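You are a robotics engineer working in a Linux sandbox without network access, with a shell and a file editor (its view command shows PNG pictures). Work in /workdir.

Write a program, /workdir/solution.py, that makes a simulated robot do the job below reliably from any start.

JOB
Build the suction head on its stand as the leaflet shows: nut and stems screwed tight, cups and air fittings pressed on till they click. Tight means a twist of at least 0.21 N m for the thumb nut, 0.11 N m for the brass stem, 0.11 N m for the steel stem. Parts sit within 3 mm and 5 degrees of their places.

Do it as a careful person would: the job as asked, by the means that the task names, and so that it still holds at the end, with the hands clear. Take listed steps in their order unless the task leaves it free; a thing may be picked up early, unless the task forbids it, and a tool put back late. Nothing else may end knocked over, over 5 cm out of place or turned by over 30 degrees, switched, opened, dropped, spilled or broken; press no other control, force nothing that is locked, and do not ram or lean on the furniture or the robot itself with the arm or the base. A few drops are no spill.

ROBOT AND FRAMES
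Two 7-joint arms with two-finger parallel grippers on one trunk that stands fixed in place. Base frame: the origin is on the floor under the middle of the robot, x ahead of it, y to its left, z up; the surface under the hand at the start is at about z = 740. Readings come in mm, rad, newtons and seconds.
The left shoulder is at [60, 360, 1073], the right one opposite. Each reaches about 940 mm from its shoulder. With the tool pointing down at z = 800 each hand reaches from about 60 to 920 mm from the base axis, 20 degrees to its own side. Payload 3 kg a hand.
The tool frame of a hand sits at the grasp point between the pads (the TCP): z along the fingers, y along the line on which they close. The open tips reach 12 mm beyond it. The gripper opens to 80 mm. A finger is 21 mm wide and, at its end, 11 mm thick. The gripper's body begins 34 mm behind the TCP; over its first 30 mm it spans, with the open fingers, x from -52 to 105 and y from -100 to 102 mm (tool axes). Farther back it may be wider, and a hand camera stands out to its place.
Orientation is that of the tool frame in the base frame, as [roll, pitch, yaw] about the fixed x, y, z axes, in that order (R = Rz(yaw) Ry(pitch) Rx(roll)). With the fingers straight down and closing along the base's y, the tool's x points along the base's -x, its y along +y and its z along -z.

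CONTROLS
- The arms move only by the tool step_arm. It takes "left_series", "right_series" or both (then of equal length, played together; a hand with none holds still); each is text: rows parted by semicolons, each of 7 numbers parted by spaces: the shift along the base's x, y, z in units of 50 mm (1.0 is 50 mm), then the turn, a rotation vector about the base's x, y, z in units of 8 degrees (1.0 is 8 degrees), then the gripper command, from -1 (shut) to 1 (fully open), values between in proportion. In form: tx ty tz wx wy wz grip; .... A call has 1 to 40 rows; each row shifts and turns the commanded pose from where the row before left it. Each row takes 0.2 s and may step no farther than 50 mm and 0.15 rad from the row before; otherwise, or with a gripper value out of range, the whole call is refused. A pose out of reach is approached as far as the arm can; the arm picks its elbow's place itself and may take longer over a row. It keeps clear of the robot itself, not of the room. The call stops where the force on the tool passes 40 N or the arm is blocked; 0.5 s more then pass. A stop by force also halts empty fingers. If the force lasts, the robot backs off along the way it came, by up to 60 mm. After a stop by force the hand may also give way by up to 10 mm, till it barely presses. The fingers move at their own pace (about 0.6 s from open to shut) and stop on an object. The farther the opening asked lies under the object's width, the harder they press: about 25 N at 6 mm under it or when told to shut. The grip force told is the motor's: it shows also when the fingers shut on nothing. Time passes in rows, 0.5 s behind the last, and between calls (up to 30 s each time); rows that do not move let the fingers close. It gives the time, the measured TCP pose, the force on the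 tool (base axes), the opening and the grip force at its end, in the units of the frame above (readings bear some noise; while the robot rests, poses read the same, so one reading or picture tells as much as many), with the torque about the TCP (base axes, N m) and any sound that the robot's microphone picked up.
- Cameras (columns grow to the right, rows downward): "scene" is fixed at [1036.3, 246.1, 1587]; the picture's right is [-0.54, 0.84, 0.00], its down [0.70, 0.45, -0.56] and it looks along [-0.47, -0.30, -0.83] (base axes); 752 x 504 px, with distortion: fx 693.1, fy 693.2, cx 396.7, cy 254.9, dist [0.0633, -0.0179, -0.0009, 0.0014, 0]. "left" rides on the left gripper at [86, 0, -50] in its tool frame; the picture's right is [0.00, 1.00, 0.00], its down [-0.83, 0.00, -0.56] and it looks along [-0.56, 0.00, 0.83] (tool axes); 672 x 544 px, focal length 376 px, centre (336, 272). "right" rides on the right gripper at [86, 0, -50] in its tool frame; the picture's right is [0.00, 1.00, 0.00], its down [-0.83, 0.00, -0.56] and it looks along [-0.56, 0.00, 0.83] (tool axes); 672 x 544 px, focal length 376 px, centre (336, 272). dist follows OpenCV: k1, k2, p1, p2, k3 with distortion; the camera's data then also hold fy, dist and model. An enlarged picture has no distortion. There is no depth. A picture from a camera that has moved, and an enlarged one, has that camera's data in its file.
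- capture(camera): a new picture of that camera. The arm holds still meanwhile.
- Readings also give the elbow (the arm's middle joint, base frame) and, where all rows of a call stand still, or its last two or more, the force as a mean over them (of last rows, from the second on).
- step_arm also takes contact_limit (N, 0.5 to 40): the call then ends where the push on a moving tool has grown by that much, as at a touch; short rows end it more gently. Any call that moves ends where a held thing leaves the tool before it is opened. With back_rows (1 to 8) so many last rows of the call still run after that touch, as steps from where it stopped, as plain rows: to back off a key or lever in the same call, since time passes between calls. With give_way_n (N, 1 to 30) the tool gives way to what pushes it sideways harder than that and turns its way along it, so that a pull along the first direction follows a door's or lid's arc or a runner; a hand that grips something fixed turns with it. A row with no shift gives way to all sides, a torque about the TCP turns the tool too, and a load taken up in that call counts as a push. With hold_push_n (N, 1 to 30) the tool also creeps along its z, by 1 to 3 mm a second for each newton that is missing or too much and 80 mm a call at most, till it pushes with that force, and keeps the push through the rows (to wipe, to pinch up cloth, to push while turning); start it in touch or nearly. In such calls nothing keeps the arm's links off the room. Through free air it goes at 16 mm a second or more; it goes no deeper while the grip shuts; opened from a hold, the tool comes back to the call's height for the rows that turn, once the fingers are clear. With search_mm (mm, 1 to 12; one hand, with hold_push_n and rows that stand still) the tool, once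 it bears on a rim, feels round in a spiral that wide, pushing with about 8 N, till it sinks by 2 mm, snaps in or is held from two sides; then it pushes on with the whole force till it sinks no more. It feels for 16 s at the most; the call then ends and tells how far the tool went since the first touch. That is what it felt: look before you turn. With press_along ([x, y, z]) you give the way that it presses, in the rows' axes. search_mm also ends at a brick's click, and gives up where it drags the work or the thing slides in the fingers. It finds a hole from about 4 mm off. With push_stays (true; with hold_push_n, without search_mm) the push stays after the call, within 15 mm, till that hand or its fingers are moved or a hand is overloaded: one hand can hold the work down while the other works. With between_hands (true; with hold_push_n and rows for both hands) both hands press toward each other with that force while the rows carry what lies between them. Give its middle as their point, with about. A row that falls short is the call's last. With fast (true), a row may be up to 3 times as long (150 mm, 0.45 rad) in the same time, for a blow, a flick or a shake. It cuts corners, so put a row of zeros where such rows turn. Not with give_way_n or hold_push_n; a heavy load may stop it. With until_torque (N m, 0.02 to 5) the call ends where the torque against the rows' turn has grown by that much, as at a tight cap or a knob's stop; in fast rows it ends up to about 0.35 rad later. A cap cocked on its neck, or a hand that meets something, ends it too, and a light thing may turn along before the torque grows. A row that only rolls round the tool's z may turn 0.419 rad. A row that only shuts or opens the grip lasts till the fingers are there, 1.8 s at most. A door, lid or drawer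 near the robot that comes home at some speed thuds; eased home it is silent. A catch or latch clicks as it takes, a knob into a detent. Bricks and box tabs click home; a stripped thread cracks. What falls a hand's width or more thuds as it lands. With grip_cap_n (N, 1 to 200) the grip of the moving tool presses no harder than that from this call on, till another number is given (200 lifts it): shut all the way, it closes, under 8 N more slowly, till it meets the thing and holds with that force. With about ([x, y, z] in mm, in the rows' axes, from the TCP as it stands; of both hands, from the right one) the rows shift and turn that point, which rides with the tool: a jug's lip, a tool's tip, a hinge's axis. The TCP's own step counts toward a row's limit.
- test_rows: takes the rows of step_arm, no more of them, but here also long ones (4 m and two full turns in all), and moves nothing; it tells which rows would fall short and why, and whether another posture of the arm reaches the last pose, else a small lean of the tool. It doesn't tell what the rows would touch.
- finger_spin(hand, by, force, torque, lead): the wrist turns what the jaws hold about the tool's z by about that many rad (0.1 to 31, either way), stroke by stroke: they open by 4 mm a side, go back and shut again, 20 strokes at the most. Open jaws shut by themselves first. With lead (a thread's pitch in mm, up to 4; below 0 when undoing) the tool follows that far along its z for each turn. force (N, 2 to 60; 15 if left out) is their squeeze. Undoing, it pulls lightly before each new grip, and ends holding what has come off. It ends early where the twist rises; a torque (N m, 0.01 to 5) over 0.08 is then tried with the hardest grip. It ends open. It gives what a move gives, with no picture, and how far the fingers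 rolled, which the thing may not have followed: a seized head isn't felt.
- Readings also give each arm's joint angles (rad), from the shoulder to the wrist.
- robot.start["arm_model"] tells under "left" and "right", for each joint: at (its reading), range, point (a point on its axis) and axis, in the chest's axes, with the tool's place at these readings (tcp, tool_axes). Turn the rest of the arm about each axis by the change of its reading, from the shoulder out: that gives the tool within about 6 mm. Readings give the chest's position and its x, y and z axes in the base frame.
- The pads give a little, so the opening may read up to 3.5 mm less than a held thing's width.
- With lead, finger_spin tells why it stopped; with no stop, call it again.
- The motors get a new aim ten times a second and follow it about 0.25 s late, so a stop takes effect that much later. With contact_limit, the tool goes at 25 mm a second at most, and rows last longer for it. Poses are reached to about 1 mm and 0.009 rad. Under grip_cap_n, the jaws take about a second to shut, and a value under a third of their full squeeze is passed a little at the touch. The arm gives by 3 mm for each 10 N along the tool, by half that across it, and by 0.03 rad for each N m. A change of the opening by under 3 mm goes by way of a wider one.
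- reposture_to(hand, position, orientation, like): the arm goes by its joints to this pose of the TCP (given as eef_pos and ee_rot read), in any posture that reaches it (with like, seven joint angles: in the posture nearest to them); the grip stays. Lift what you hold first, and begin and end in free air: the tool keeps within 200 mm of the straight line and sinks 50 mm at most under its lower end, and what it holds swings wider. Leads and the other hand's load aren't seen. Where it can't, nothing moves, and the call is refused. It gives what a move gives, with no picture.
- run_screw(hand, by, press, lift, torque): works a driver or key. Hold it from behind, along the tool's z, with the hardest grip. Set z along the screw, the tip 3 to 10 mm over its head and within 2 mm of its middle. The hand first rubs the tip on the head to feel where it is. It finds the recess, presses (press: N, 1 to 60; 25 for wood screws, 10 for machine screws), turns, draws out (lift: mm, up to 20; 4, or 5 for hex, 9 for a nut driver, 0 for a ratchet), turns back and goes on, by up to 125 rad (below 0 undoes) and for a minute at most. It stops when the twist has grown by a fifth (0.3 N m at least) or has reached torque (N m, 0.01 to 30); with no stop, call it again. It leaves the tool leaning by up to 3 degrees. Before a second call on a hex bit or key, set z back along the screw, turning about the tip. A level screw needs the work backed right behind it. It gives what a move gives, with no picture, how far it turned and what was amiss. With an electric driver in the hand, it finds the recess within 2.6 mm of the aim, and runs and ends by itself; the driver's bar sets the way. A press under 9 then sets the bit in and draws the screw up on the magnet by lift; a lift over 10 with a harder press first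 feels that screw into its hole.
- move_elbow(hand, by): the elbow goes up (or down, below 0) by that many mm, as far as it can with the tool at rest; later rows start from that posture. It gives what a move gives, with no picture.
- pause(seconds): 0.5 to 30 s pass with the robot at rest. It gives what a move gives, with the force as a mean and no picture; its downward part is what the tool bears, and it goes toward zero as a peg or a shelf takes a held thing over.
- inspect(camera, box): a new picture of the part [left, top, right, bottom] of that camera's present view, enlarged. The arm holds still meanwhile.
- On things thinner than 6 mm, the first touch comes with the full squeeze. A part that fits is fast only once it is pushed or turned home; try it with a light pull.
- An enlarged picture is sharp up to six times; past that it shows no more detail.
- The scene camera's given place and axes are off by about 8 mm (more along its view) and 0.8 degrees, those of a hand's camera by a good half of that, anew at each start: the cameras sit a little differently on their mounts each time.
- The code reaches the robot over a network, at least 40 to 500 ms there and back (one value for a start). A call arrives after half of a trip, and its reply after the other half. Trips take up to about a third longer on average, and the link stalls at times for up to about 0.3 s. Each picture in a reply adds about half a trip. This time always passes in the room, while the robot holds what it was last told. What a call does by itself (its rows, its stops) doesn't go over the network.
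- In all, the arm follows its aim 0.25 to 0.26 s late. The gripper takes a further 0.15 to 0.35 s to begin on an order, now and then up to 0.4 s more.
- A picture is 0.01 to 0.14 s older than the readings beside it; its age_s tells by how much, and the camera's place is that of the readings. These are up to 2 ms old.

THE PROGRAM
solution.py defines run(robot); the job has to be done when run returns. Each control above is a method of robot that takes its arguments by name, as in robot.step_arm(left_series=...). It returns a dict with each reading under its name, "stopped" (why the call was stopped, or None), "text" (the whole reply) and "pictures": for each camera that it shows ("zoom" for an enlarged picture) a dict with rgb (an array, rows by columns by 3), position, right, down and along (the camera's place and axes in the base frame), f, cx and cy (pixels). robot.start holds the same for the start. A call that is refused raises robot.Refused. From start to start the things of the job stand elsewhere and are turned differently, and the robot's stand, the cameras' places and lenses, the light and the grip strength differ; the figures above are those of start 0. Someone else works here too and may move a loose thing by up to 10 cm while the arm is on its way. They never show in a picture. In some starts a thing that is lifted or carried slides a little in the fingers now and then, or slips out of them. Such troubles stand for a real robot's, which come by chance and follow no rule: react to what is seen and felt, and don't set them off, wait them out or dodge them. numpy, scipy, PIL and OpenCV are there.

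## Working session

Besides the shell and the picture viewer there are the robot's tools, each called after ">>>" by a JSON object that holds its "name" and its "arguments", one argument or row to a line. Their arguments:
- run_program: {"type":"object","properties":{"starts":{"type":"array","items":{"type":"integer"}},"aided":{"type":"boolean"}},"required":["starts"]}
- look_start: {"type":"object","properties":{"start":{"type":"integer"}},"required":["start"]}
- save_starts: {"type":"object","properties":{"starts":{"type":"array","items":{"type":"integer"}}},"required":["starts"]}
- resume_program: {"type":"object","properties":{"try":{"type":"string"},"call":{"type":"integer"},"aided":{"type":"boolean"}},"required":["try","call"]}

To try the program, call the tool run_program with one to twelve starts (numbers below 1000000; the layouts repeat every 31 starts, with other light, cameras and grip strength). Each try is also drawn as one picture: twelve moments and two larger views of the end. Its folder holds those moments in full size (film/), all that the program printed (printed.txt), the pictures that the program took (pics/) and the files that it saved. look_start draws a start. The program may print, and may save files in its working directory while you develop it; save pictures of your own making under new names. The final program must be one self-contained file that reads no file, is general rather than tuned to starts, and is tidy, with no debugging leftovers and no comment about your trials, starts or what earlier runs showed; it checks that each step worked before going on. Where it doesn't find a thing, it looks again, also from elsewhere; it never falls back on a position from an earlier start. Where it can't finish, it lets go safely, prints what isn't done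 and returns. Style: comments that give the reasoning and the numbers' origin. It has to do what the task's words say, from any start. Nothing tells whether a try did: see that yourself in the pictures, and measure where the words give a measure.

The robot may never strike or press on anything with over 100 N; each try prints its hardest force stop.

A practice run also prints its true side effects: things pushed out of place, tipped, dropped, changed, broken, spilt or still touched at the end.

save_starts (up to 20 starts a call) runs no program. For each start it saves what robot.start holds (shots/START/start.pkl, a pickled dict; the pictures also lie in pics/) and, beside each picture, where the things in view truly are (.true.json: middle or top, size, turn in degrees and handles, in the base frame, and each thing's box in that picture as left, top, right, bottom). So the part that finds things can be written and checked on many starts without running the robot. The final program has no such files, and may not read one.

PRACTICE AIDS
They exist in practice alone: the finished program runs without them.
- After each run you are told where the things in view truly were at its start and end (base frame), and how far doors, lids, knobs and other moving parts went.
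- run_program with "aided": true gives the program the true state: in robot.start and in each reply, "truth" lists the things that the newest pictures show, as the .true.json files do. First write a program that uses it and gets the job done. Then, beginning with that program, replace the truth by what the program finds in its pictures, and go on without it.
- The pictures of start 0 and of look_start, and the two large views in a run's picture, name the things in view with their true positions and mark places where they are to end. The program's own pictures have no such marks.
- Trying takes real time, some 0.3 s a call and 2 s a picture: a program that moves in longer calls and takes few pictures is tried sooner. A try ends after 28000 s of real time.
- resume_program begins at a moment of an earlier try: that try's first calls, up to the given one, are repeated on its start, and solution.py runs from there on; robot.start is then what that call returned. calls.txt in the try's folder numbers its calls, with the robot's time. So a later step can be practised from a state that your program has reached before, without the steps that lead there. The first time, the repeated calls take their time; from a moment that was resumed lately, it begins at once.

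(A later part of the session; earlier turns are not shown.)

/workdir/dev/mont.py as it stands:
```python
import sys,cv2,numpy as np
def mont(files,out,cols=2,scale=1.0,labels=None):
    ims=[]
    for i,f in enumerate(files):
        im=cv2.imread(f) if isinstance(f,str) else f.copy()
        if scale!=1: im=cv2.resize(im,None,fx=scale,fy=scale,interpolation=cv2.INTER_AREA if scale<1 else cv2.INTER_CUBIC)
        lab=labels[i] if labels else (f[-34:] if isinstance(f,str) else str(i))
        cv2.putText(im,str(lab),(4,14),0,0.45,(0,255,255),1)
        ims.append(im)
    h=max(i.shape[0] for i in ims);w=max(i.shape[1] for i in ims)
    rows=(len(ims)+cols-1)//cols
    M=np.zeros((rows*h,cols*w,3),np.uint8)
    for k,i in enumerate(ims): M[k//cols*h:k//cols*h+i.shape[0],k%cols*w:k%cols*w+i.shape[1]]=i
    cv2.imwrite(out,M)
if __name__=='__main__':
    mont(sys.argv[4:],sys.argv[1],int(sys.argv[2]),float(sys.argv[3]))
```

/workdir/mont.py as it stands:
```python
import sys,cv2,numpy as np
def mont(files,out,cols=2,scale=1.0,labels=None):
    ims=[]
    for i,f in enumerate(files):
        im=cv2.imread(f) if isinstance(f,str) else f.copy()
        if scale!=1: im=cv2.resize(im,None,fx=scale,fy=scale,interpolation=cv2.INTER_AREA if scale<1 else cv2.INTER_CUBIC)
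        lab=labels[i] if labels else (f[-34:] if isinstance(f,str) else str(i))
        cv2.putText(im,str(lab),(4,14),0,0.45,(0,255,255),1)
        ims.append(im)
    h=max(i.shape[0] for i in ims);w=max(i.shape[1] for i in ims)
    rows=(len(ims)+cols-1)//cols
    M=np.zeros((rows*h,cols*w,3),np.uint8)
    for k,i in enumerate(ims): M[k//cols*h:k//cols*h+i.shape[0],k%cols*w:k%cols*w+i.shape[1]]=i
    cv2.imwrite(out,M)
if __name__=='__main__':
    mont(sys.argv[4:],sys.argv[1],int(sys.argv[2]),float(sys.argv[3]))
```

```bash
cd /workdir && cat src/55_bench.py src/60_grips.py src/70_job.py dev/harness.py dev/e3.py
```

```text
# ---------------------------------------------------------------------------
# The bench as it is known, and the looking that keeps it known.
# ---------------------------------------------------------------------------

class Bench:
    # Places and yaws from which a hand's camera, 20 degrees off the vertical, takes in the whole bench.
    # The fingertips then are 360 mm up, a hand's width over the leaflet.
    LOOKOUTS = [([400, -60, 460], 0.0), ([600, 230, 450], -1.57), ([800, -20, 450], -3.13)]

    def __init__(self, robot):
        self.arms = [Arm(robot, "left"), Arm(robot, "right")]
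        self.table = 740.0  # "about", by the task sheet; measured along with the stand
        self.stand = self.tray = self.leaflet = self.mat = None
        self.parts = parts_of_the_job()
        self.calibrated, self.working = [], self.arms[0]

    def other(self, arm):
        return self.arms[arm is self.arms[0]]

    def things(self):
        held = [arm.load for arm in self.arms]
        return [self.stand, self.tray, self.leaflet] + [part for part in self.parts if part.pose and part not in held]

    def toll(self, arm):
        """What it costs a plan to change arms, and to bring in one whose camera isn't checked yet."""
        return 0.4 * (arm is not self.working) + 0.8 * (arm not in self.calibrated)

    def home(self, arm):
        """High beside the shoulder, out of the other arm's way."""
        return Pose([300, 380 * arm.side, self.table + 510], tool_axes(0))

    def go(self, arm, goal):
        """Brings a hand to a pose by a free way, with the other one at home."""
        other = self.other(arm)
        if length(other.pose.p - self.home(other).p) > 30:
            self.travel(other, self.home(other))
        self.working = arm
        self.travel(arm, goal)

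    def travel(self, arm, goal):
        poses = Space(self, arm).route(goal)
        if poses is None:
            raise Setback(f"no free way for the {arm.name} hand")
        if not arm.follow(poses + [goal]):
            raise Setback(f"the {arm.name} hand was stopped on its way: {arm.stopped}")
        if length(arm.pose.p - goal.p) > 8:
            raise Setback(f"the {arm.name} hand fell short")

    def first_look(self):
        """Finds the stand and the leaflet. Till then the hands stay above anything that a bench may hold."""
        left, right = self.arms
        for arm in self.arms:
            arm.order = 80.0
            arm.move(arm.pose.raised(max(0.0, self.table + 390 - arm.pose.p[2])), 40)
        right.move(self.home(right), 45)
        views = []
        for place, yaw in self.LOOKOUTS:
            pose = staring(np.array(place) + UP * self.table, 0, pitched(yaw, 0.25))
            left.follow(line(left.pose, pose, 45) + [pose] * 2)
            views.append(left.panorama())
        left.camera.cast = np.median([c for c in (mat_colour(view.rgb) for view in views) if c is not None], axis=0)
        self.stand = find_stand(views, self.table)
        fit(self.stand, views, [15, 15, 4, 0, 0, 0.1], (10, 7, 5, 3, 2, 1.5, 1), cameras=[left.camera])
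        self.table = self.stand.pose.p[2]
        self.tray = Thing(TRAY, self.stand.pose @ TRAY_ON_BENCH)
        self.leaflet = find_leaflet(views, self.stand)
        fit(self.leaflet, views, [15, 15, 0, 0, 0, 0.1], (16, 12, 8, 5, 3, 2))
        self.mat = mat_outline(views, self.table)
        return views

    def viewpoint(self, arm, point, distance, yaw, pitch, space):
        """A free pose from which the camera looks at a point, as near to the wish as can be."""
        for more, turned, tipped in sorted(itertools.product((0, 40, 90), np.arange(-3, 3.1, 0.3), (0, 0.3, -0.3, 0.6)),
                                           key=lambda c: c[0] / 80 + abs(c[1]) + 1.5 * abs(c[2])):
            pose = staring(point, distance + more, pitched(yaw + turned, pitch + tipped))
            if arm.joints.may_reach(pose) and space.lowest(pose) > 85 and space.hand_gap(pose, 80) > 20 \
                    and space.reaches(pose) and in_sight(point[None], (pose @ LENS).p, [self.leaflet])[0]:
                return pose
        raise Setback("no place to look from")

    def calibrate(self, arm, views):
        """The camera's mount is off by some mm. Seen from all round, the stand stays put only if that is allowed for."""
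        seat, space = self.stand.pose.out([0, 0, SEAT_TOP]), Space(self, arm)
        ahead = bearing(seat - arm.joints.shoulder)
        first = arm is self.arms[0]
        arm.order = 80.0
        for yaw, pitch in ((-3.0, 0.0), (-2.0, 0.7), (-1.0, 0.0), (0.2, 0.0), (1.4, 0.5)):
            self.go(arm, self.viewpoint(arm, seat, 170, ahead + yaw * arm.side, pitch, space))
            views = views + [arm.view(seat, 110)]
            if not first and len(views) < 4:
                views.append(arm.view())
        if not first:
            arm.camera.cast = np.median([c for c in (mat_colour(view.rgb) for view in views[1:4:2]) if c is not None], axis=0)
        freedom = [5, 5, 4, 0, 0, 0.02] if first else [0.5, 0.5, 0.3, 0, 0, 0.002]
        share = fit(self.stand, views, freedom, (2, 1.5, 1, 0.7, 0.5, 0.4) if first else (10, 7, 5, 3, 2, 1, 0.7, 0.5, 0.4),
                    cameras=[arm.camera])
        self.calibrated.append(arm)
        self.table = self.stand.pose.p[2]
        self.tray.pose = self.stand.pose @ TRAY_ON_BENCH
        return share

    def seat(self, part):
        """Where a part belongs: over the part that guides it, as that really sits."""
        if part.guide is None:
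            return self.stand.pose @ part.seat
        guide = self.parts[part.guide]
        yaw = self.stand.pose.yaw + (wrap(guide.pose.yaw - self.stand.pose.yaw, guide.period) if guide.period else 0)
        return upright([*guide.pose.p[:2], self.table], yaw) @ Pose(part.seat.p - guide.seat.p * [1, 1, 0])

    def near(self, thing, within=60):
        """The other things that may cover it in a picture."""
        return [other for other in self.things() if other is not thing and other.gap(thing.cloud[::5]) < within]

    def stand_on_support(self, part):
        """A part that stands has its foot at the height of what is under it, which is known better than pictures tell."""
        if part.pose.tilt < 0.01:
            plumb = part.pose.out(part.shape.middle * [1, 1, 0]) + UP * np.arange(5, -5, -0.1)[:, None]
            solid = np.min([plumb[:, 2] - self.table] + [thing.distance(plumb) for thing in self.near(part, 10)], axis=0) < 0.05
            if solid.any() and not solid[0]:
                part.pose = part.pose.raised(plumb[solid.argmax(), 2] - part.pose.p[2])

    def survey(self, views, region):
        """Looks for every part whose place isn't known: the plain ones first, so that they are ruled out for the rest."""
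        for part in (self.parts[k] for k in (2, 0, 1, 4, 5, 8, 7, 9, 10, 6, 3)):
            if part.pose is None:
                score, pose = Finder(views, self.things(), self.table, region).search(part)
                if score > 0.8 * part.sure:
                    part.pose = pose
                    self.stand_on_support(part)

    def workplace(self):
        """The mat in front of the leaflet, as far as a tipped hand reaches; parts may overhang its edge."""
        shoulders = np.min([np.linalg.norm((Chart.GRID - arm.joints.shoulder)[..., :2], axis=2) for arm in self.arms], axis=0)
        return (self.mat > -12) & (self.leaflet.pose.into(Chart.GRID)[..., 1] < 10) & (shoulders < 940)


# ---------------------------------------------------------------------------
# Choosing a grip that is free both where the part is and where it is to go.
# ---------------------------------------------------------------------------

class Grip:
    """The pads on one of a part's bands, the hand tipped about the closing line and set off to one side."""

    def __init__(self, band, pitch, offset, cost):
        self.along, lowest, self.width = band
        self.pitch, self.cost = pitch, cost
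        # The part's axis leaves the pad through its end (12 mm from the TCP) or through its side (10.5 mm).
        height = lowest + min(12 / max(abs(np.cos(pitch)), 0.1), 10.5 / max(abs(np.sin(pitch)), 0.1))
        self.local = Pose([offset, 0, height], pitched(0, pitch))

    def tool(self, pose, spin):
        return pose @ upright([self.along, 0, 0], spin) @ self.local

    def suits(self, part):
        """The pads meet the band before anything else of the hand meets the part, and cover enough of it."""
        tool = self.tool(Pose(), part.across or 0.0)
        points = tool.into(part.shape.cloud)
        touching = np.abs(np.abs(points[:, 1]) - self.width / 2) < 1.0
        under_pads = (np.abs(points[:, 0]) < 8.5) & (points[:, 2] > -4) & (points[:, 2] < 10.5)
        return (touching & under_pads).sum() >= 2 and Hand(self.width + 4).gap(Pose(), points, 5) > 1


def grips_for(part, pitches, offsets):
    grips = [Grip(band, pitch, offset, 0.5 * rank + 2.5 * abs(pitch) + 0.12 * abs(offset))
             for (rank, band), pitch, offset in itertools.product(enumerate(part.bands), pitches, offsets)]
    return sorted((grip for grip in grips if grip.suits(part)), key=lambda grip: grip.cost)


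class Plan:
    """Which arm takes a part with which grip, turned how about the part's axis at either end, and opened how far."""

    def __init__(self, arm, grip, take, leave, goal):
        self.arm, self.grip, self.goal = arm, grip, goal
        (take_cost, self.spin, self.opening), (leave_cost, self.goal_spin, self.release) = take, leave
        self.cost = grip.cost + take_cost + leave_cost


class Planner:
    HOVER = 50.0  # so far above a grip the camera has the part near the middle of its picture
    SPINS = np.arange(24) * np.pi / 12

    def __init__(self, bench, part, things=None):
        self.bench, self.part = bench, part
        self.things = [thing for thing in things or bench.things() if thing is not part]
        self.spaces, self.rooms = {}, {}

    def spins(self, pose):
        """A part that doesn't stand is gripped with the closing line level."""
        if self.part.across is not None:
            return [self.part.across, self.part.across + np.pi]
        if abs(np.sin(pose.tilt)) < 0.25:
            return self.SPINS
        spin = bearing(pose.R[2])
        return [spin, spin + np.pi]

    def space(self, arm, pose):
        if (arm, pose) not in self.spaces:
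            self.spaces[arm, pose] = Space(self.bench, arm, self.things, pose.p)
        return self.spaces[arm, pose]

    def room(self, space, grip, pose, spin):
        """(cost, opening) of the hand coming down over the part; None where there is no room for it."""
        if (grip, pose, spin) not in self.rooms:
            tool, found = grip.tool(pose, spin), None
            for play, price in ((7, 0.6), (14, 0)):
                opening = grip.width + play
                if space.hand_gap(tool, opening, 2) < 1.2:
                    break
                # The gap to what the part stands on is left aside by counting from 4 mm up.
                gap = min(space.hand_gap(tool.raised(height), opening, 6) for height in (4, 15, 28, self.HOVER))
                own = min(Hand(opening).gap(tool.raised(height), pose.out(self.part.shape.cloud), 3) for height in (8, 20))
                if gap > 1.2 and own > 1.5:
                    found = min(found or (9, 0), (price + 0.4 * max(0, 5.2 - gap), opening))
            self.rooms[grip, pose, spin] = found
        return self.rooms[grip, pose, spin]

    def best_stance(self, arm, grip, pose, spins):
        """(cost, spin, opening) of the best way for this arm to have the part there; None if there is none."""
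        space, choices, best = self.space(arm, pose), [], None
        for spin in spins:
            tool = grip.tool(pose, spin)
            if tool.axis[2] < -0.3 and arm.joints.may_reach(tool):
                # The middle of the wrist's range lies 0.78 rad to the inside of the arm's direction.
                aside = wrap(yaw_and_lean(tool.R)[0] - bearing(tool.p - arm.joints.shoulder) + 0.78 * arm.side)
                choices.append((0.06 * aside ** 2, spin, tool))
        for cost, spin, tool in sorted(choices, key=lambda choice: choice[0]):
            room = None if best and cost >= best[0] else self.room(space, grip, pose, spin)
            if room and (not best or cost + room[0] < best[0]) \
                    and space.reaches(tool) and space.reaches(tool.raised(self.HOVER + 30)):
                best = (cost + room[0], spin, room[1])
        return best

    def plan(self, grips, goals):
        """The cheapest plan to bring the part to one of the goals, given as (cost, pose); None if there is none."""
        part, best = self.part, None
        for grip, arm in itertools.product(grips, self.bench.arms):
            toll = self.bench.toll(arm)
            if best and grip.cost + toll >= best.cost - 0.3:
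                continue
            # With holes to line up, the turn at the goal follows from the turn at the start.
            for spins in [[spin] for spin in self.spins(part.pose)] if part.period else [self.spins(part.pose)]:
                take = self.best_stance(arm, grip, part.pose, spins)
                for cost, goal in goals if take else ():
                    if best and grip.cost + toll + take[0] + cost >= best.cost:
                        continue
                    turns = take[1] + np.arange(0, 6.2, part.period) if part.period else self.spins(goal)
                    leave = self.best_stance(arm, grip, goal, turns)
                    plan = leave and Plan(arm, grip, (take[0] + toll + cost, *take[1:]), leave, goal)
                    if plan and (not best or plan.cost < best.cost):
                        best = plan
        return best


# ---------------------------------------------------------------------------
# Taking, carrying and fitting the parts.
# ---------------------------------------------------------------------------

HOVER = Planner.HOVER
DOWN = [0, 0, -1]
NO_SHIFT = np.zeros((1, 3))


def note(*words):
    pass


class Job:
    def __init__(self, robot):
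        self.bench = Bench(robot)

    # Looking from the hand.

    def sight(self, arm, part):
        """Finds a part again, close to where it is thought to be, from where the hand is. False if it isn't there."""
        views, others = [arm.view(part.middle, 2.2 * part.shape.radius + 20)], self.bench.near(part)
        if part.shape is ARM:
            views.append(arm.view(part.pose.p, 90))
        turning = 0.1 * bool(part.period or part.pose.tilt > 0.01)
        thing = Thing(part.shape, best_match(part.shape, [part.pose], square(6, 1.5), views, 2, others)[1])
        share = fit(thing, views, [3, 3, 0, 0, 0, turning], others=others)
        score = likeness(thing, NO_SHIFT, views, 1, others)[0]
        note("sight", part.name, thing.pose.p - part.pose.p, wrap(thing.pose.yaw - part.pose.yaw), share, score)
        if score < 0.6 * part.sure:
            return False
        part.pose = thing.pose
        return True

    def check_hold(self, arm):
        """Measures how the part sits between the fingers."""
        part = arm.load
        views = [arm.view(part.pose.p if part.shape is ARM else part.middle, min(100, 2.2 * part.shape.radius + 15))]
        thing = Thing(part.shape, part.pose)
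        share = fit(thing, views, [1.5, 0.3, 1.5, 0.005, 0.05, 0.03 * bool(part.period)], axes=arm.pose.R)
        hold = arm.pose.inverse() @ thing.pose
        note("hold", part.name, hold.out(part.shape.middle) - arm.hold.out(part.shape.middle), turn_of(hold.R @ arm.hold.R.T),
             share, likeness(thing, NO_SHIFT, views, 1, past_fingers=True)[0])

    # Taking.

    def take(self, part, plan):
        arm, bench = plan.arm, self.bench
        if arm not in bench.calibrated:
            bench.calibrate(arm, [])
        arm.order = plan.opening
        bench.go(arm, plan.grip.tool(part.pose, plan.spin).raised(HOVER))
        if not self.sight(arm, part):
            raise Setback(f"the {part.name} isn't where it was")
        tool = plan.grip.tool(part.pose, plan.spin)
        arm.settle(tool.raised(HOVER - 8), 1.0)
        if not arm.move(tool, 10, contact_limit=6):
            raise Setback(f"the hand met something over the {part.name}")
        arm.settle(tool)
        arm.grip(0)
        note("width", arm.width, plan.grip.width, arm.pose.p - tool.p)
        if not -4.5 < arm.width - plan.grip.width < 2.5:
            raise Setback(f"the fingers didn't close on the {part.name} as they should")
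        # Closing, the pads bring it to their middle and square to them.
        hold = arm.pose.inverse() @ part.pose
        for axis in (2, 0) if part.shape is ARM else (2,):
            hold.R = swing(hold.R[:, axis], hold.R[:, axis] * [1, 0, 1]) @ hold.R
        centre = plan.grip.tool(Pose(), plan.spin).p
        hold.p += arm.pose.into(part.pose.out(centre)) - hold.out(centre)
        hold.p[1] -= hold.out(centre)[1]
        arm.load, arm.hold = part, hold
        arm.move(arm.pose.raised(HOVER), 15)
        self.check_hold(arm)

    def let_go(self, arm, opening):
        arm.load = None
        arm.grip(opening)

    # Fitting.

    def line_up(self, part, plan):
        """Brings the part over its seat, measures both once more, and gives the tool's pose with the part seated."""
        arm, bench = plan.arm, self.bench

        def seated():
            return bench.seat(part) @ upright([0, 0, 0], plan.goal_spin - plan.spin) @ arm.hold.inverse()

        bench.go(arm, seated().raised(max(HOVER, part.entry + 15)))
        self.check_hold(arm)
        guide = bench.stand if part.guide is None else bench.parts[part.guide]
        mouth = bench.seat(part).p + UP * part.entry * (guide.shape is not ARM)
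        views = [arm.view(mouth, 85 if guide.shape in (STAND, FLANGE) else 60)]
        before = guide.pose
        if guide.shape is ARM:
            views.append(arm.view())
        share = fit(guide, views, [1, 1, 0, 0, 0, 0.02 * (guide.shape in (FLANGE, ARM))], others=bench.near(guide) + [part])
        note("guide", guide.pose.p - before.p, wrap(guide.pose.yaw - before.yaw), share)
        return seated()

    def lower(self, arm, part, tool):
        """Down till it touches. Gives the height that is left."""
        arm.move(tool.raised(part.entry + 4), 12, contact_limit=6)
        arm.settle(tool.raised(part.entry + 3), 0.35)
        arm.move(tool.raised(-1), 3, contact_limit=5)
        note("lower", part.name, arm.pose.p - tool.p, arm.force, arm.stopped)
        return arm.pose.p[2] - tool.p[2]

    def mount(self, part, plan):
        arm = plan.arm
        self.take(part, plan)
        tool = self.line_up(part, plan)
        checkpoint(self, "over " + part.name)
        left = self.lower(arm, part, tool)
        if part.twist:
            for _ in range(5):
                arm.call("finger_spin", hand=arm.name, by=31, force=15, torque=1.4 * part.twist, lead=1.25)
                note("spin", arm.pose.p - tool.p, arm.text)
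                if "twist" in arm.text or "tight" in arm.text:
                    break
        elif part.clicks:
            arm.rest(10, hold_push_n=20, press_along=DOWN)
            note("press", arm.pose.p - tool.p, arm.force, arm.text)
        elif left > 1.5:
            arm.rest(5, hold_push_n=8, search_mm=3, press_along=DOWN)
            note("search", arm.pose.p - tool.p, arm.force, arm.text)
        self.let_go(arm, plan.release)
        part.pose = self.bench.seat(part) @ upright([0, 0, 0], plan.goal_spin - plan.spin)
        arm.move(arm.pose.raised(HOVER), 12)
        self.sight(arm, part)
        part.done = True



import pickle,time,os,glob
np.set_printoptions(precision=2,suppress=True,linewidth=200)
LOG=open('log.txt','w',buffering=1)
def note(*w):
    LOG.write(f'[{Spy.calls} t={Spy.t:.0f} cpu={time.process_time():.0f}] '+' '.join(f'{x:.3f}' if isinstance(x,(float,np.floating)) else str(x) for x in w)+'\n')
class Spy:
    calls=0;t=0;truth=None
    def __init__(s,r,start=None): s.r=r;s.start=start or r.start;s.Refused=r.Refused;s.all=open('texts.txt','w',buffering=1)
    def __getattr__(s,n):
        def f(**k):
            r=getattr(s.r,n)(**k);Spy.calls+=1;Spy.t=r.get('time_s',Spy.t)
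            if 'truth' in r: Spy.truth=r['truth']
            s.all.write(f'#{Spy.calls} {n} '+str({a:(b if len(str(b))<90 else str(b)[:60]+'...x%d'%(str(b).count(';')+1)) for a,b in k.items()})+'\n'+(r['text'] if 'pictures' not in r or not r['pictures'] else '')+'\n')
            return r
        return f
def P2(p): return p and (p.p,p.R)
def P1(p): return p and Pose(*p)
def checkpoint(job,label):
    b=job.bench
    d=dict(start=b.arms[0].robot.start,calls=Spy.calls,table=b.table,fix=[P2(t.pose) for t in(b.stand,b.tray,b.leaflet)],mat=b.mat.astype('f2'),parts=[(P2(p.pose),p.done) for p in b.parts],
      arms=[(P2(a.camera.error),a.camera.cast,a.order,a.load and b.parts.index(a.load),P2(a.hold),a in b.calibrated,a is b.working) for a in b.arms])
    d['start']={k:({c:{x:(np.zeros(y.shape,'u1')[:,:,:0] if x=='rgb' else y) for x,y in q.items()} for c,q in v.items()} if k=='pictures' else v) for k,v in d['start'].items()}
    pickle.dump(d,open(f'state_{Spy.calls}.pkl','wb'));note('CHECKPOINT',label)
def restore(robot,path):
    d=pickle.load(open(path,'rb'));Spy.calls=d['calls']
    job=Job(Spy(robot,d['start']));b=job.bench;b.table=d['table'];b.mat=d['mat'].astype('f4')
    b.stand,b.tray,b.leaflet=[Thing(s,P1(p)) for s,p in zip((STAND,TRAY,LEAFLET),d['fix'])]
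    for p,(q,done) in zip(b.parts,d['parts']): p.pose=P1(q);p.done=done
    for a,(e,cast,order,load,hold,cal,w) in zip(b.arms,d['arms']):
        a.camera.error=P1(e);a.camera.cast=cast;a.order=order;a.load=None if load is None else b.parts[load];a.hold=P1(hold)
        if cal: b.calibrated.append(a)
        if w: b.working=a
    r=robot.start if 'left_eef_pos' in robot.start else b.arms[0].robot.pause(seconds=.5)
    for a in b.arms: a.read(r)
    return job
def run(robot):
    job=Job(Spy(robot));b=job.bench
    V=b.first_look();note('calib',b.calibrate(b.arms[0],V),b.stand.pose.p);b.survey(V,b.workplace())
    for p in b.parts:
        checkpoint(job,'before '+p.name)
        G=grips_for(p,[0],[0]) if p.twist else grips_for(p,[0,.15,-.15,.3,-.3,.5],[0,3,-3] if p.shape is FITTING else [0])
        goal=b.seat(p)
        pl=Planner(b,p).plan(G,[(0,goal)])
        note('plan',p.name,pl and (pl.arm.name,pl.grip.pitch))
        if pl is None: break
        job.mount(p,pl)
```

```bash
cd /workdir && cat runs/011_start3/log.txt; tail -40 runs/011_start3/texts.txt | cut -c1-900; cat runs/011_start3/printed.txt | tail; ls runs/011_start3 runs/011_start3/film
```

```text
[28 t=35 cpu=9] calib 0.785 [684.04  49.42 740.31]
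[28 t=35 cpu=25] CHECKPOINT before tool flange
[28 t=35 cpu=25] plan tool flange ('left', 0)
[30 t=57 cpu=26] sight tool flange [0.2  0.26 0.  ] -0.006 0.904 0.587
[34 t=62 cpu=26] width 7.200 7.800 [ 0.23 -0.13  0.2 ]
[36 t=64 cpu=26] hold tool flange [-0.41 -0.67 -0.11] [ 0.    0.01 -0.01] 0.813 0.499
[38 t=66 cpu=26] hold tool flange [-0.22 -0.38 -0.17] [ 0.   -0.01 -0.01] 0.825 0.515
[39 t=66 cpu=27] guide [0.21 0.01 0.  ] -0.000 0.829
[39 t=66 cpu=27] CHECKPOINT over tool flange
[45 t=74 cpu=27] lower tool flange [ 0.65  0.07 -0.11] [0.3 0.3 2.3] None
[48 t=77 cpu=27] sight tool flange [-0.03 -0.03 -0.  ] 0.006 0.956 0.503
[48 t=77 cpu=27] CHECKPOINT before spacer
[48 t=77 cpu=27] plan spacer ('left', 0)
[50 t=79 cpu=27] sight spacer [ 0.22 -0.07 -0.  ] 0.010 0.876 0.594
[59 t=90 cpu=27] width 50.600 51.800 [-0.25 -0.11  0.26]
[61 t=92 cpu=27] hold spacer [-0.53 -0.23 -0.03] [ 0.   -0.01  0.01] 0.944 0.587
[63 t=94 cpu=27] hold spacer [-0.19 -0.55  0.63] [ 0.   -0.01  0.  ] 0.822 0.575
[64 t=94 cpu=28] guide [-0.11  0.04 -0.  ] 0.001 0.899
[64 t=94 cpu=28] CHECKPOINT over spacer
[70 t=104 cpu=28] lower spacer [0.14 0.34 0.62] [ 3.4 -0.9  0.4] None
[73 t=107 cpu=28] sight spacer [-0.66  0.41 -0.  ] -0.010 0.969 0.549
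[73 t=107 cpu=28] CHECKPOINT before tool arm
[73 t=107 cpu=28] plan tool arm ('right', 0)
[89 t=135 cpu=31] sight tool arm [-1.21  1.12 -0.  ] 0.001 0.765 0.432
[97 t=145 cpu=31] width 43.800 45 [-0.31  0.15 -0.83]
[99 t=147 cpu=31] hold tool arm [-2.05 -0.51  1.45] [-0. -0.  0.] 0.873 0.318
[101 t=150 cpu=32] hold tool arm [-2.22 -0.3   1.76] [-0. -0.  0.] 0.868 0.320
[102 t=150 cpu=32] guide [0. 0. 0.] 0.000 0.000
[102 t=150 cpu=32] CHECKPOINT over tool arm
[108 t=158 cpu=32] lower tool arm [ 0.59 -0.14 20.96] [0.  0.2 0.1] stopped in row 7 (right hand): the force on the tool changed by as much as was asked; the commanded pose now lies on the row's line, as far along as the tool got
[109 t=163 cpu=32] search [-1.01  1.76  0.86] [-1.24 -0.38  2.45] time_s: 163.3
left_eef_pos: [302.3, 379.1, 1251.3]
left_ee_rot: [3.14, -0.002, 3.138]
left_contact_force: [-0.1, -0.4, -0.1]
left_mean force: [-0.21, -0.01, 0.05]
left_moment: [-0.03, 0.0, -0.04]
left_gripper_width: 65.8
left_finger_force: 0.0
left_joint angles: [0.134, -0.972, -0.11, 2.388, -0.094, 1.726, 0.054]
left_elbow: [-152.5, 399.9, 1318.9]
right_eef_pos: [615.8, 50.6, 816.2]
right_ee_rot: [-3.141, -0.075, 3.138]
right_contact_force: [0.8, 0.3, -1.4]
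right_mean force: [-1.24, -0.38, 2.45]
right_moment: [-0.03, 0.01, -0.03]
right_gripper_width: 43.9
right_finger_force: 33.4
right_joint angles: [1.018, 0.867, -0.483, 1.529, 0.517, 0.937, 0.344]
right_elbow: [246.2, -135.3, 1222.7]
right joints allow a turn about the tool's z of: [1.92, -4.712]
the right tool went since the first touch: [-1.5, 1.7, -20.2]
chest position: [0.2, 0.1, 1072.9]
chest axes: [[1.0, 0.0, -0.0001], [0.0, 1.0, 0.0], [0.0001, 0.0, 1.0]]
stopped in row 5 (right hand): it sank and bears again, or is held from two sides; the commanded pose is now the measured one
[113 t=166 cpu=32] sight tool arm [ 0.07  0.17 -0.  ] -0.018 0.784 0.473
[113 t=166 cpu=32] CHECKPOINT before washer
[113 t=166 cpu=32] plan washer ('left', 0)
right_eef_pos: [616.3, 50.7, 866.5]
right_ee_rot: [-3.141, -0.075, 3.14]
right_contact_force: [-1.1, 0.3, -0.2]
right_moment: [-0.01, 0.01, 0.0]
right_gripper_width: 58.6
right_finger_force: 0.1
right_joint angles: [1.031, 0.78, -0.506, 1.539, 0.471, 1.005, 0.368]
right_elbow: [236.4, -146.4, 1251.9]
right joints allow a turn about the tool's z of: [1.92, -4.712]
chest position: [0.1, 0.1, 1072.9]
chest axes: [[1.0, 0.0, 0.0], [0.0, 1.0, 0.0], [0.0, 0.0, 1.0]]
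#112 inspect {'camera': 'right', 'box': [10, 10, 669, 544]}

#113 inspect {'camera': 'right', 'box': [229, 324, 450, 503]}

#114 step_arm {'right_series': '-0.33295 -0.45337 0.40407 0.00022 -0.02827 0.00059 0.47500; ...x20'}
time_s: 170.2
left_eef_pos: [301.3, 379.3, 1251.7]
left_ee_rot: [3.14, -0.002, 3.138]
left_contact_force: [-0.3, -0.7, 0.2]
left_moment: [0.03, 0.03, 0.03]
left_gripper_width: 65.8
left_finger_force: 0.0
left_joint angles: [0.134, -0.972, -0.108, 2.384, -0.093, 1.728, 0.056]
left_elbow: [-152.5, 399.9, 1318.9]
right_eef_pos: [426.7, -170.7, 1060.1]
right_ee_rot: [-3.068, -0.044, -3.084]
right_contact_force: [1.0, -0.9, 0.9]
right_moment: [-0.02, 0.0, 0.02]
right_gripper_width: 58.6
right_finger_force: 0.0
right_joint angles: [1.157, -0.438, -0.62, 2.452, -0.316, 1.15, 0.679]
right_elbow: [74.0, -447.9, 1390.0]
right joints allow a turn about the tool's z of: [1.571, -4.887]
the right forearm leant on something, up to 260 N
chest position: [-0.7, 1.2, 1073.2]
chest axes: [[1.0, -0.0001, 0.0008], [0.0001, 1.0, -0.0011], [-0.0008, 0.0011, 1.0]]
hardest press of base, trunk or arm so far: 245 N
stops so far: 1
stopped in row 12 (right hand): the arm was blocked (forearm on something outside); the commanded pose is now the measured one
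    ~~~~~~~~~^^^^^^^^^^^^
  File "solution.py", line 1516, in take
    bench.go(arm, plan.grip.tool(part.pose, plan.spin).raised(HOVER))
    ~~~~~~~~^^^^^^^^^^^^^^^^^^^^^^^^^^^^^^^^^^^^^^^^^^^^^^^^^^^^^^^^^
  File "solution.py", line 1247, in go
    self.travel(other, self.home(other))
    ~~~~~~~~~~~^^^^^^^^^^^^^^^^^^^^^^^^^
  File "solution.py", line 1256, in travel
    raise Setback(f"the {arm.name} hand was stopped on its way: {arm.stopped}")
<run_path>.Setback: the right hand was stopped on its way: stopped in row 12 (right hand): the arm was blocked (forearm on something outside); the commanded pose is now the measured one
runs/011_start3:
calls.txt
film
film.png
log.txt
pics
printed.txt
solution.py
state_102.pkl
state_113.pkl
state_28.pkl
state_39.pkl
state_48.pkl
state_64.pkl
state_73.pkl
texts.txt

runs/011_start3/film:
00_0s.png
01_15s.png
02_29s.png
03_57s.png
04_69s.png
05_81s.png
06_92s.png
07_104s.png
08_118s.png
09_135s.png
10_150s.png
11_170s.png
```

View /workdir/runs/011_start3/film/11_170s.png

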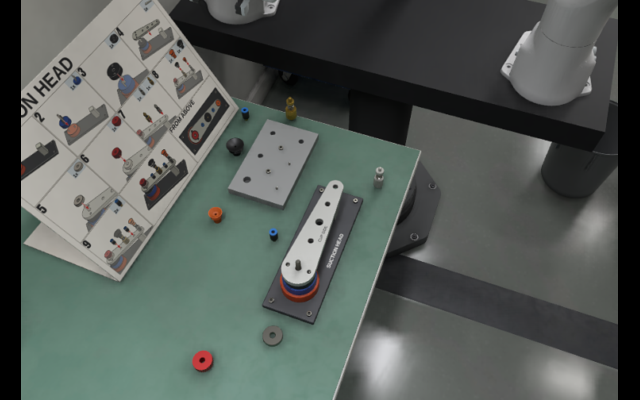

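View /workdir/runs/011_start3/film.png

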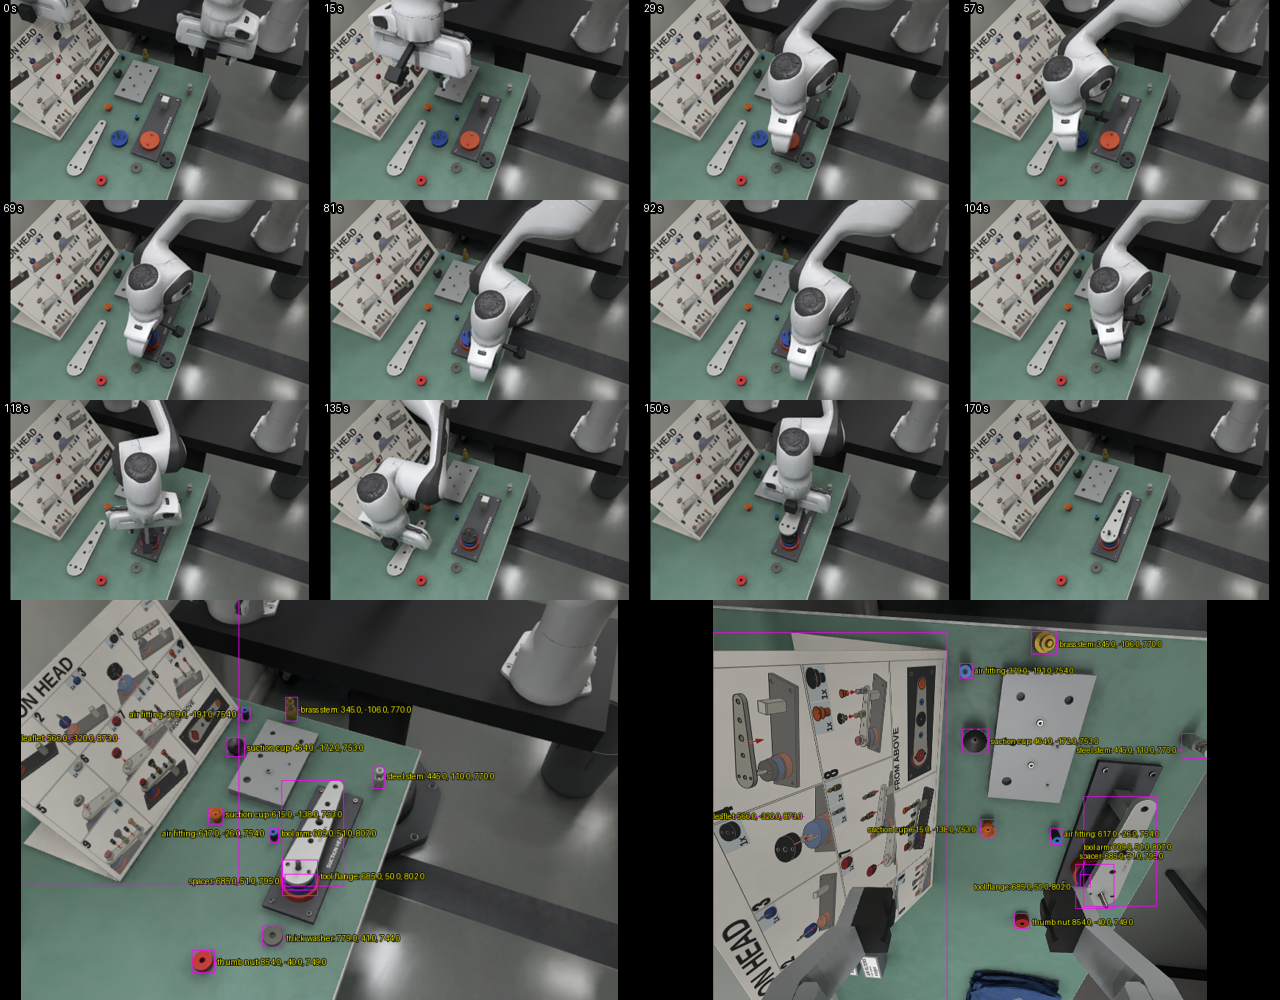

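```bash
cd /workdir && head -c 1500 runs/011_start3/calls.txt; echo; cat dev/util.py dev/plan1.py dev/t6.py dev/par.sh
```

```text
1 1.2 s step_arm
2 2.4 s step_arm
3 4.4 s step_arm
4 6.6 s step_arm
5 6.7 s inspect
6 6.8 s inspect
7 7.0 s inspect
8 7.1 s inspect
9 10.7 s step_arm
10 10.8 s inspect
11 10.9 s inspect
12 11.0 s inspect
13 11.1 s inspect
14 14.7 s step_arm
15 14.8 s inspect
16 14.9 s inspect
17 15.1 s inspect
18 15.2 s inspect
19 23.2 s step_arm
20 23.2 s inspect
21 26.1 s step_arm
22 26.2 s inspect
23 29.1 s step_arm
24 29.2 s inspect
25 31.9 s step_arm
26 32.0 s inspect
27 34.9 s step_arm
28 35.0 s inspect
29 56.7 s step_arm
30 56.8 s inspect
31 58.1 s step_arm
32 60.3 s step_arm
33 61.3 s step_arm
34 62.5 s step_arm
35 63.9 s step_arm
36 64.0 s inspect
37 66.1 s step_arm
38 66.2 s inspect
39 66.5 s inspect
40 69.0 s step_arm
41 70.0 s step_arm
42 71.0 s step_arm
43 71.9 s step_arm
44 72.9 s step_arm
45 74.5 s step_arm
46 75.7 s step_arm
47 77.2 s step_arm
48 77.3 s inspect
49 79.3 s step_arm
50 79.4 s inspect
51 80.5 s step_arm
52 81.5 s step_arm
53 82.5 s step_arm
54 84.7 s step_arm
55 85.7 s step_arm
56 86.7 s step_arm
57 87.7 s step_arm
58 88.7 s step_arm
59 90.3 s step_arm
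60 91.7 s step_arm
61 91.8 s inspect
62 94.5 s step_arm
63 94.6 s inspect
64 94.8 s inspect
65 96.1 s step_arm
66 97.1 s step_arm
67 98.1 s step_arm
68 99.0 s step_arm
69 100.0 s step_arm
70 104.0 s step_arm
71 105.2 s step_arm
72 106.8 s step_arm
73 106.8 s inspect
74 111.8 s step_arm
75 118.3 s step_arm
76 118.4 s inspect
77 118.5 s capture
78 121.5 s step_arm
79 121.5 s inspect
80 121.7 s capture
81 124.6 s step_
import json,glob,pickle,sys,time
from sol import *
from mont import mont
np.set_printoptions(precision=3,suppress=True,linewidth=200)
def pic(f):
    j=json.load(open(f[:-4]+'.json'));j['rgb']=cv2.imread(f)[...,::-1].copy();return j
def draw(view,things,others=(),crop=None,gamma=.7,size=None):
    im=(255*(np.clip(view.rgb,0,255)/255)**gamma).astype('u1')[...,::-1].copy()
    k=1;o=np.zeros(2)
    if crop is not None:
        c=view.pixels(crop[0]);h=crop[1]*view.scale(crop[0])/2;k=(size or 400)/(2*h);o=c-h
        im=cv2.warpAffine(im,np.array([[k,0,-o[0]*k],[0,k,-o[1]*k]]),(size or 400,)*2,flags=cv2.INTER_CUBIC)
    for t in things:
        _,px,n=view.outline(t,[x for x in list(things)+list(others) if x is not t])
        for u in (px-o)*k: cv2.circle(im,tuple((u*8).astype(int)),8,(0,255,0),-1,cv2.LINE_AA,3)
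    return im
def dims(make,x0,views,pose,freedom,cameras=(),rounds=4,reach=(1.,.6,.4,.4),sig=1.):
    """fit shape parameters"""
    x=np.array(x0,float);t=Thing(make(x),pose)
    for it in range(rounds):
        t.shape=make(x);fit(t,views,freedom,(reach[it],)*2,cameras=cameras)
        S=[make(x+np.eye(len(x))[i]*.01) for i in range(len(x))]
        J=[];G=[];W=[]
        for v in views:
            eye=t.pose.into(v.pose.p);P,T=t.shape.edges(eye);Q,px,n=v.outline(t)
            if len(Q)<6: continue
            idx=np.linalg.norm(t.pose.out(P)[None]-Q[:,None],axis=2).argmin(1)
            sc=v.scale(t.middle);off,cl=edge_offsets(v,px,n,max(2,reach[it]*sc))
            cols=[]
            for s in S:
                P2=s.edges(eye)[0]
                cols.append(((v.pixels(t.pose.out(P2[idx]))-px)*n).sum(1)/.01/sc if len(P2)==len(P) else np.zeros(len(px)))
            for i in range(3):
                cols.append(((v.pixels(Q+np.eye(3)[i]*.01)-px)*n).sum(1)/.01/sc*(freedom[i]>.01))
            J.append(np.array(cols).T);G.append(off/sc);W.append(cl)
        J,G,W=map(np.concatenate,(J,G,W));d=np.zeros(J.shape[1])
        for k in range(6):
            w=W/(1+((G-J@d)/(reach[it]/2))**2)**2
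            d=np.linalg.solve((J.T*w)@J+np.eye(len(d))*.1/sig**2,(J.T*w)@G)
        x+=d[:len(x)];t.pose=t.pose.shifted(d[len(x):])
    t.shape=make(x);print('share',fit(t,views,freedom,(.4,),cameras=cameras));return x,t
def panoramas(run,cam,n=3):
    fs=sorted(glob.glob(run+'/pics/*_zoom.png'));out=[]
    for k in range(n):
        t=[pic(f) for f in fs[4*k:4*k+4]]
        p=mosaic([t[:2],t[2:]])
        v=View(p,cam);tool=v.told@LENS.inverse();v.screens=fingers(tool,80);out.append(v)
    return out
def truths(s):
    seen={}
    for f in glob.glob(f'shots/{s%31}/pics/*.true.json'):
        for t in json.load(open(f))['things']: seen[(t['name'],tuple(t['centre']))]=t
    return list(seen.values())
from t6 import *
class Rb: pass
def bench_for(run):
    s=int(run.split('start')[1]);r=Rb();r.start=pickle.load(open(f'shots/{s%31}/start.pkl','rb'))
    b=Bench(r);V,known,b.table=setup(run);b.stand,b.tray,b.leaflet=known;b.mat=mat_outline(V,b.table);b.calibrated=[b.arms[0]]
    f='dev/cache_parts_'+os.path.basename(run)+'.pkl'
    if not os.path.exists(f):
        b.survey(V,b.workplace());pickle.dump([p.pose for p in b.parts],open(f,'wb'))
    for p,q in zip(b.parts,pickle.load(open(f,'rb'))): p.pose=q
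    return b
if __name__=='__main__':
  for run in sys.argv[1:]:
    b=bench_for(run);print(run)
    for p in b.parts:
        t=time.time()
        if p.pose is None: print(' ',p.name,'unknown');p.pose=b.seat(p);continue
        G=grips_for(p,[0],[0]) if p.twist else grips_for(p,[0,.15,-.15,.3,-.3,.5],[0,3,-3,6,-6] if p.shape is FITTING else [0])
        goal=b.seat(p)
        pl=Planner(b,p).plan(G,[(0,goal)]+([(.5,goal.raised(3)),(1,goal.raised(5))] if p.shape is FITTING else []))
        print(' ',p.name,len(G),p.pose.p.round(),pl and (pl.arm.name,round(pl.cost,2),pl.grip.pitch,round(pl.goal.p[2]-goal.p[2]),pl.grip.local.p,pl.opening-pl.grip.width,pl.release-pl.grip.width,round(yaw_and_lean(pl.grip.tool(p.pose,pl.spin).R)[0],1),round(yaw_and_lean(pl.grip.tool(goal,pl.goal_spin).R)[0],1)),f'{time.time()-t:.1f}s')
        p.pose=goal
from util import *
import os
def truth_of(s):
    T={}
    for t in truths(s):
        n={'thick washer':'washer'}.get(t['name'],t['name'])
        if n=='suction cup': n='black cup' if max(t['size'])>30 else 'orange cup'
        T.setdefault(n,[]).append(t)
    return T
def setup(run):
    cam=Camera();V=panoramas(run,cam)
    cam.cast=np.median([c for c in map(mat_colour,(v.rgb for v in V)) if c is not None],axis=0)
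    f='dev/cache_'+os.path.basename(run)+'.pkl'
    if not os.path.exists(f):
        st=find_stand(V,740)
        fit(st,V,[15,15,4,0,0,.1],(10,7,5,3,2,1.5,1),cameras=[cam])
        N=[View(pic(g),cam) for g in sorted(glob.glob(run+'/pics/*_zoom.png'))[12:17]]
        for v in N: v.screens=fingers(v.told@LENS.inverse(),80)
        fit(st,V+N,[5,5,4,0,0,.02],(2,1.5,1,.7,.5,.4),cameras=[cam])
        lf=find_leaflet(V,st);fit(lf,V,[15,15,0,0,0,.1],(16,12,8,5,3,2))
        pickle.dump((st.pose,lf.pose,cam.error),open(f,'wb'))
    a,b,cam.error=pickle.load(open(f,'rb'))
    return V,[Thing(STAND,a),Thing(TRAY,a@TRAY_ON_BENCH),Thing(LEAFLET,b)],a.p[2]
if __name__=='__main__':
  for run in sys.argv[1:]:
    s=int(run.split('start')[1]);V,known,table=setup(run);t0=time.time()
    mat=mat_outline(V,table);G=Chart.GRID;region=(mat>-12)&(known[2].pose.into(G)[...,1]<10)&(np.hypot(G[...,0]-60,np.abs(G[...,1])-360)<940);P=parts_of_the_job();T=truth_of(s);out=f'{s}:'
    for k in (2,0,1,4,5,8,7,9,10,6,3):
        p=P[k];F=Finder(V,known,table,region);sc,pose=F.search(p)
        ts=T['air fitting' if 'fitting' in p.name else p.name]
        err=lambda q:min(length(q.out(p.shape.middle*[1,1,0]+[0,0,p.shape.cloud[:,2].max()/2])-t['centre']) for t in ts)
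        false=max([a for a,q in F.found if q and err(q)>15],default=0)
        out+=f' {p.name[:3]+p.name.split()[-1][:2]} {sc:.2f}/{false:.2f}'
        if false>.33: out+=str([q.p.round()+0 for a,q in F.found if a==false][0].tolist())
        if pose:
            p.pose=pose;known.append(p);e=err(pose);t=min(ts,key=lambda t:length(p.middle-t['centre']))
            if e>6 or abs(np.degrees(pose.tilt)-t['tilt'])>8: out+=f'[!e{e:.0f} tilt {np.degrees(pose.tilt):.0f}/{t["tilt"]}]'
        else: out+='[!!]'
    print(out,f'{time.time()-t0:.0f}s',flush=True)
    cv2.imwrite(f'v/f{s}.png',np.hstack([draw(v,known[3:],known[:2],gamma=1) for v in V]))
#!/bin/bash
# usage: par.sh script args...   (splits the args over two processes)
export OMP_NUM_THREADS=1 OPENBLAS_NUM_THREADS=1
s=$1; shift; a=(); b=(); i=0
for x in "$@"; do if (( i++ % 2 )); then b+=("$x"); else a+=("$x"); fi; done
python3 $s "${a[@]}" > /tmp/a.txt 2>&1 & python3 $s "${b[@]}" > /tmp/b.txt 2>&1; wait; cat /tmp/a.txt /tmp/b.txt
```

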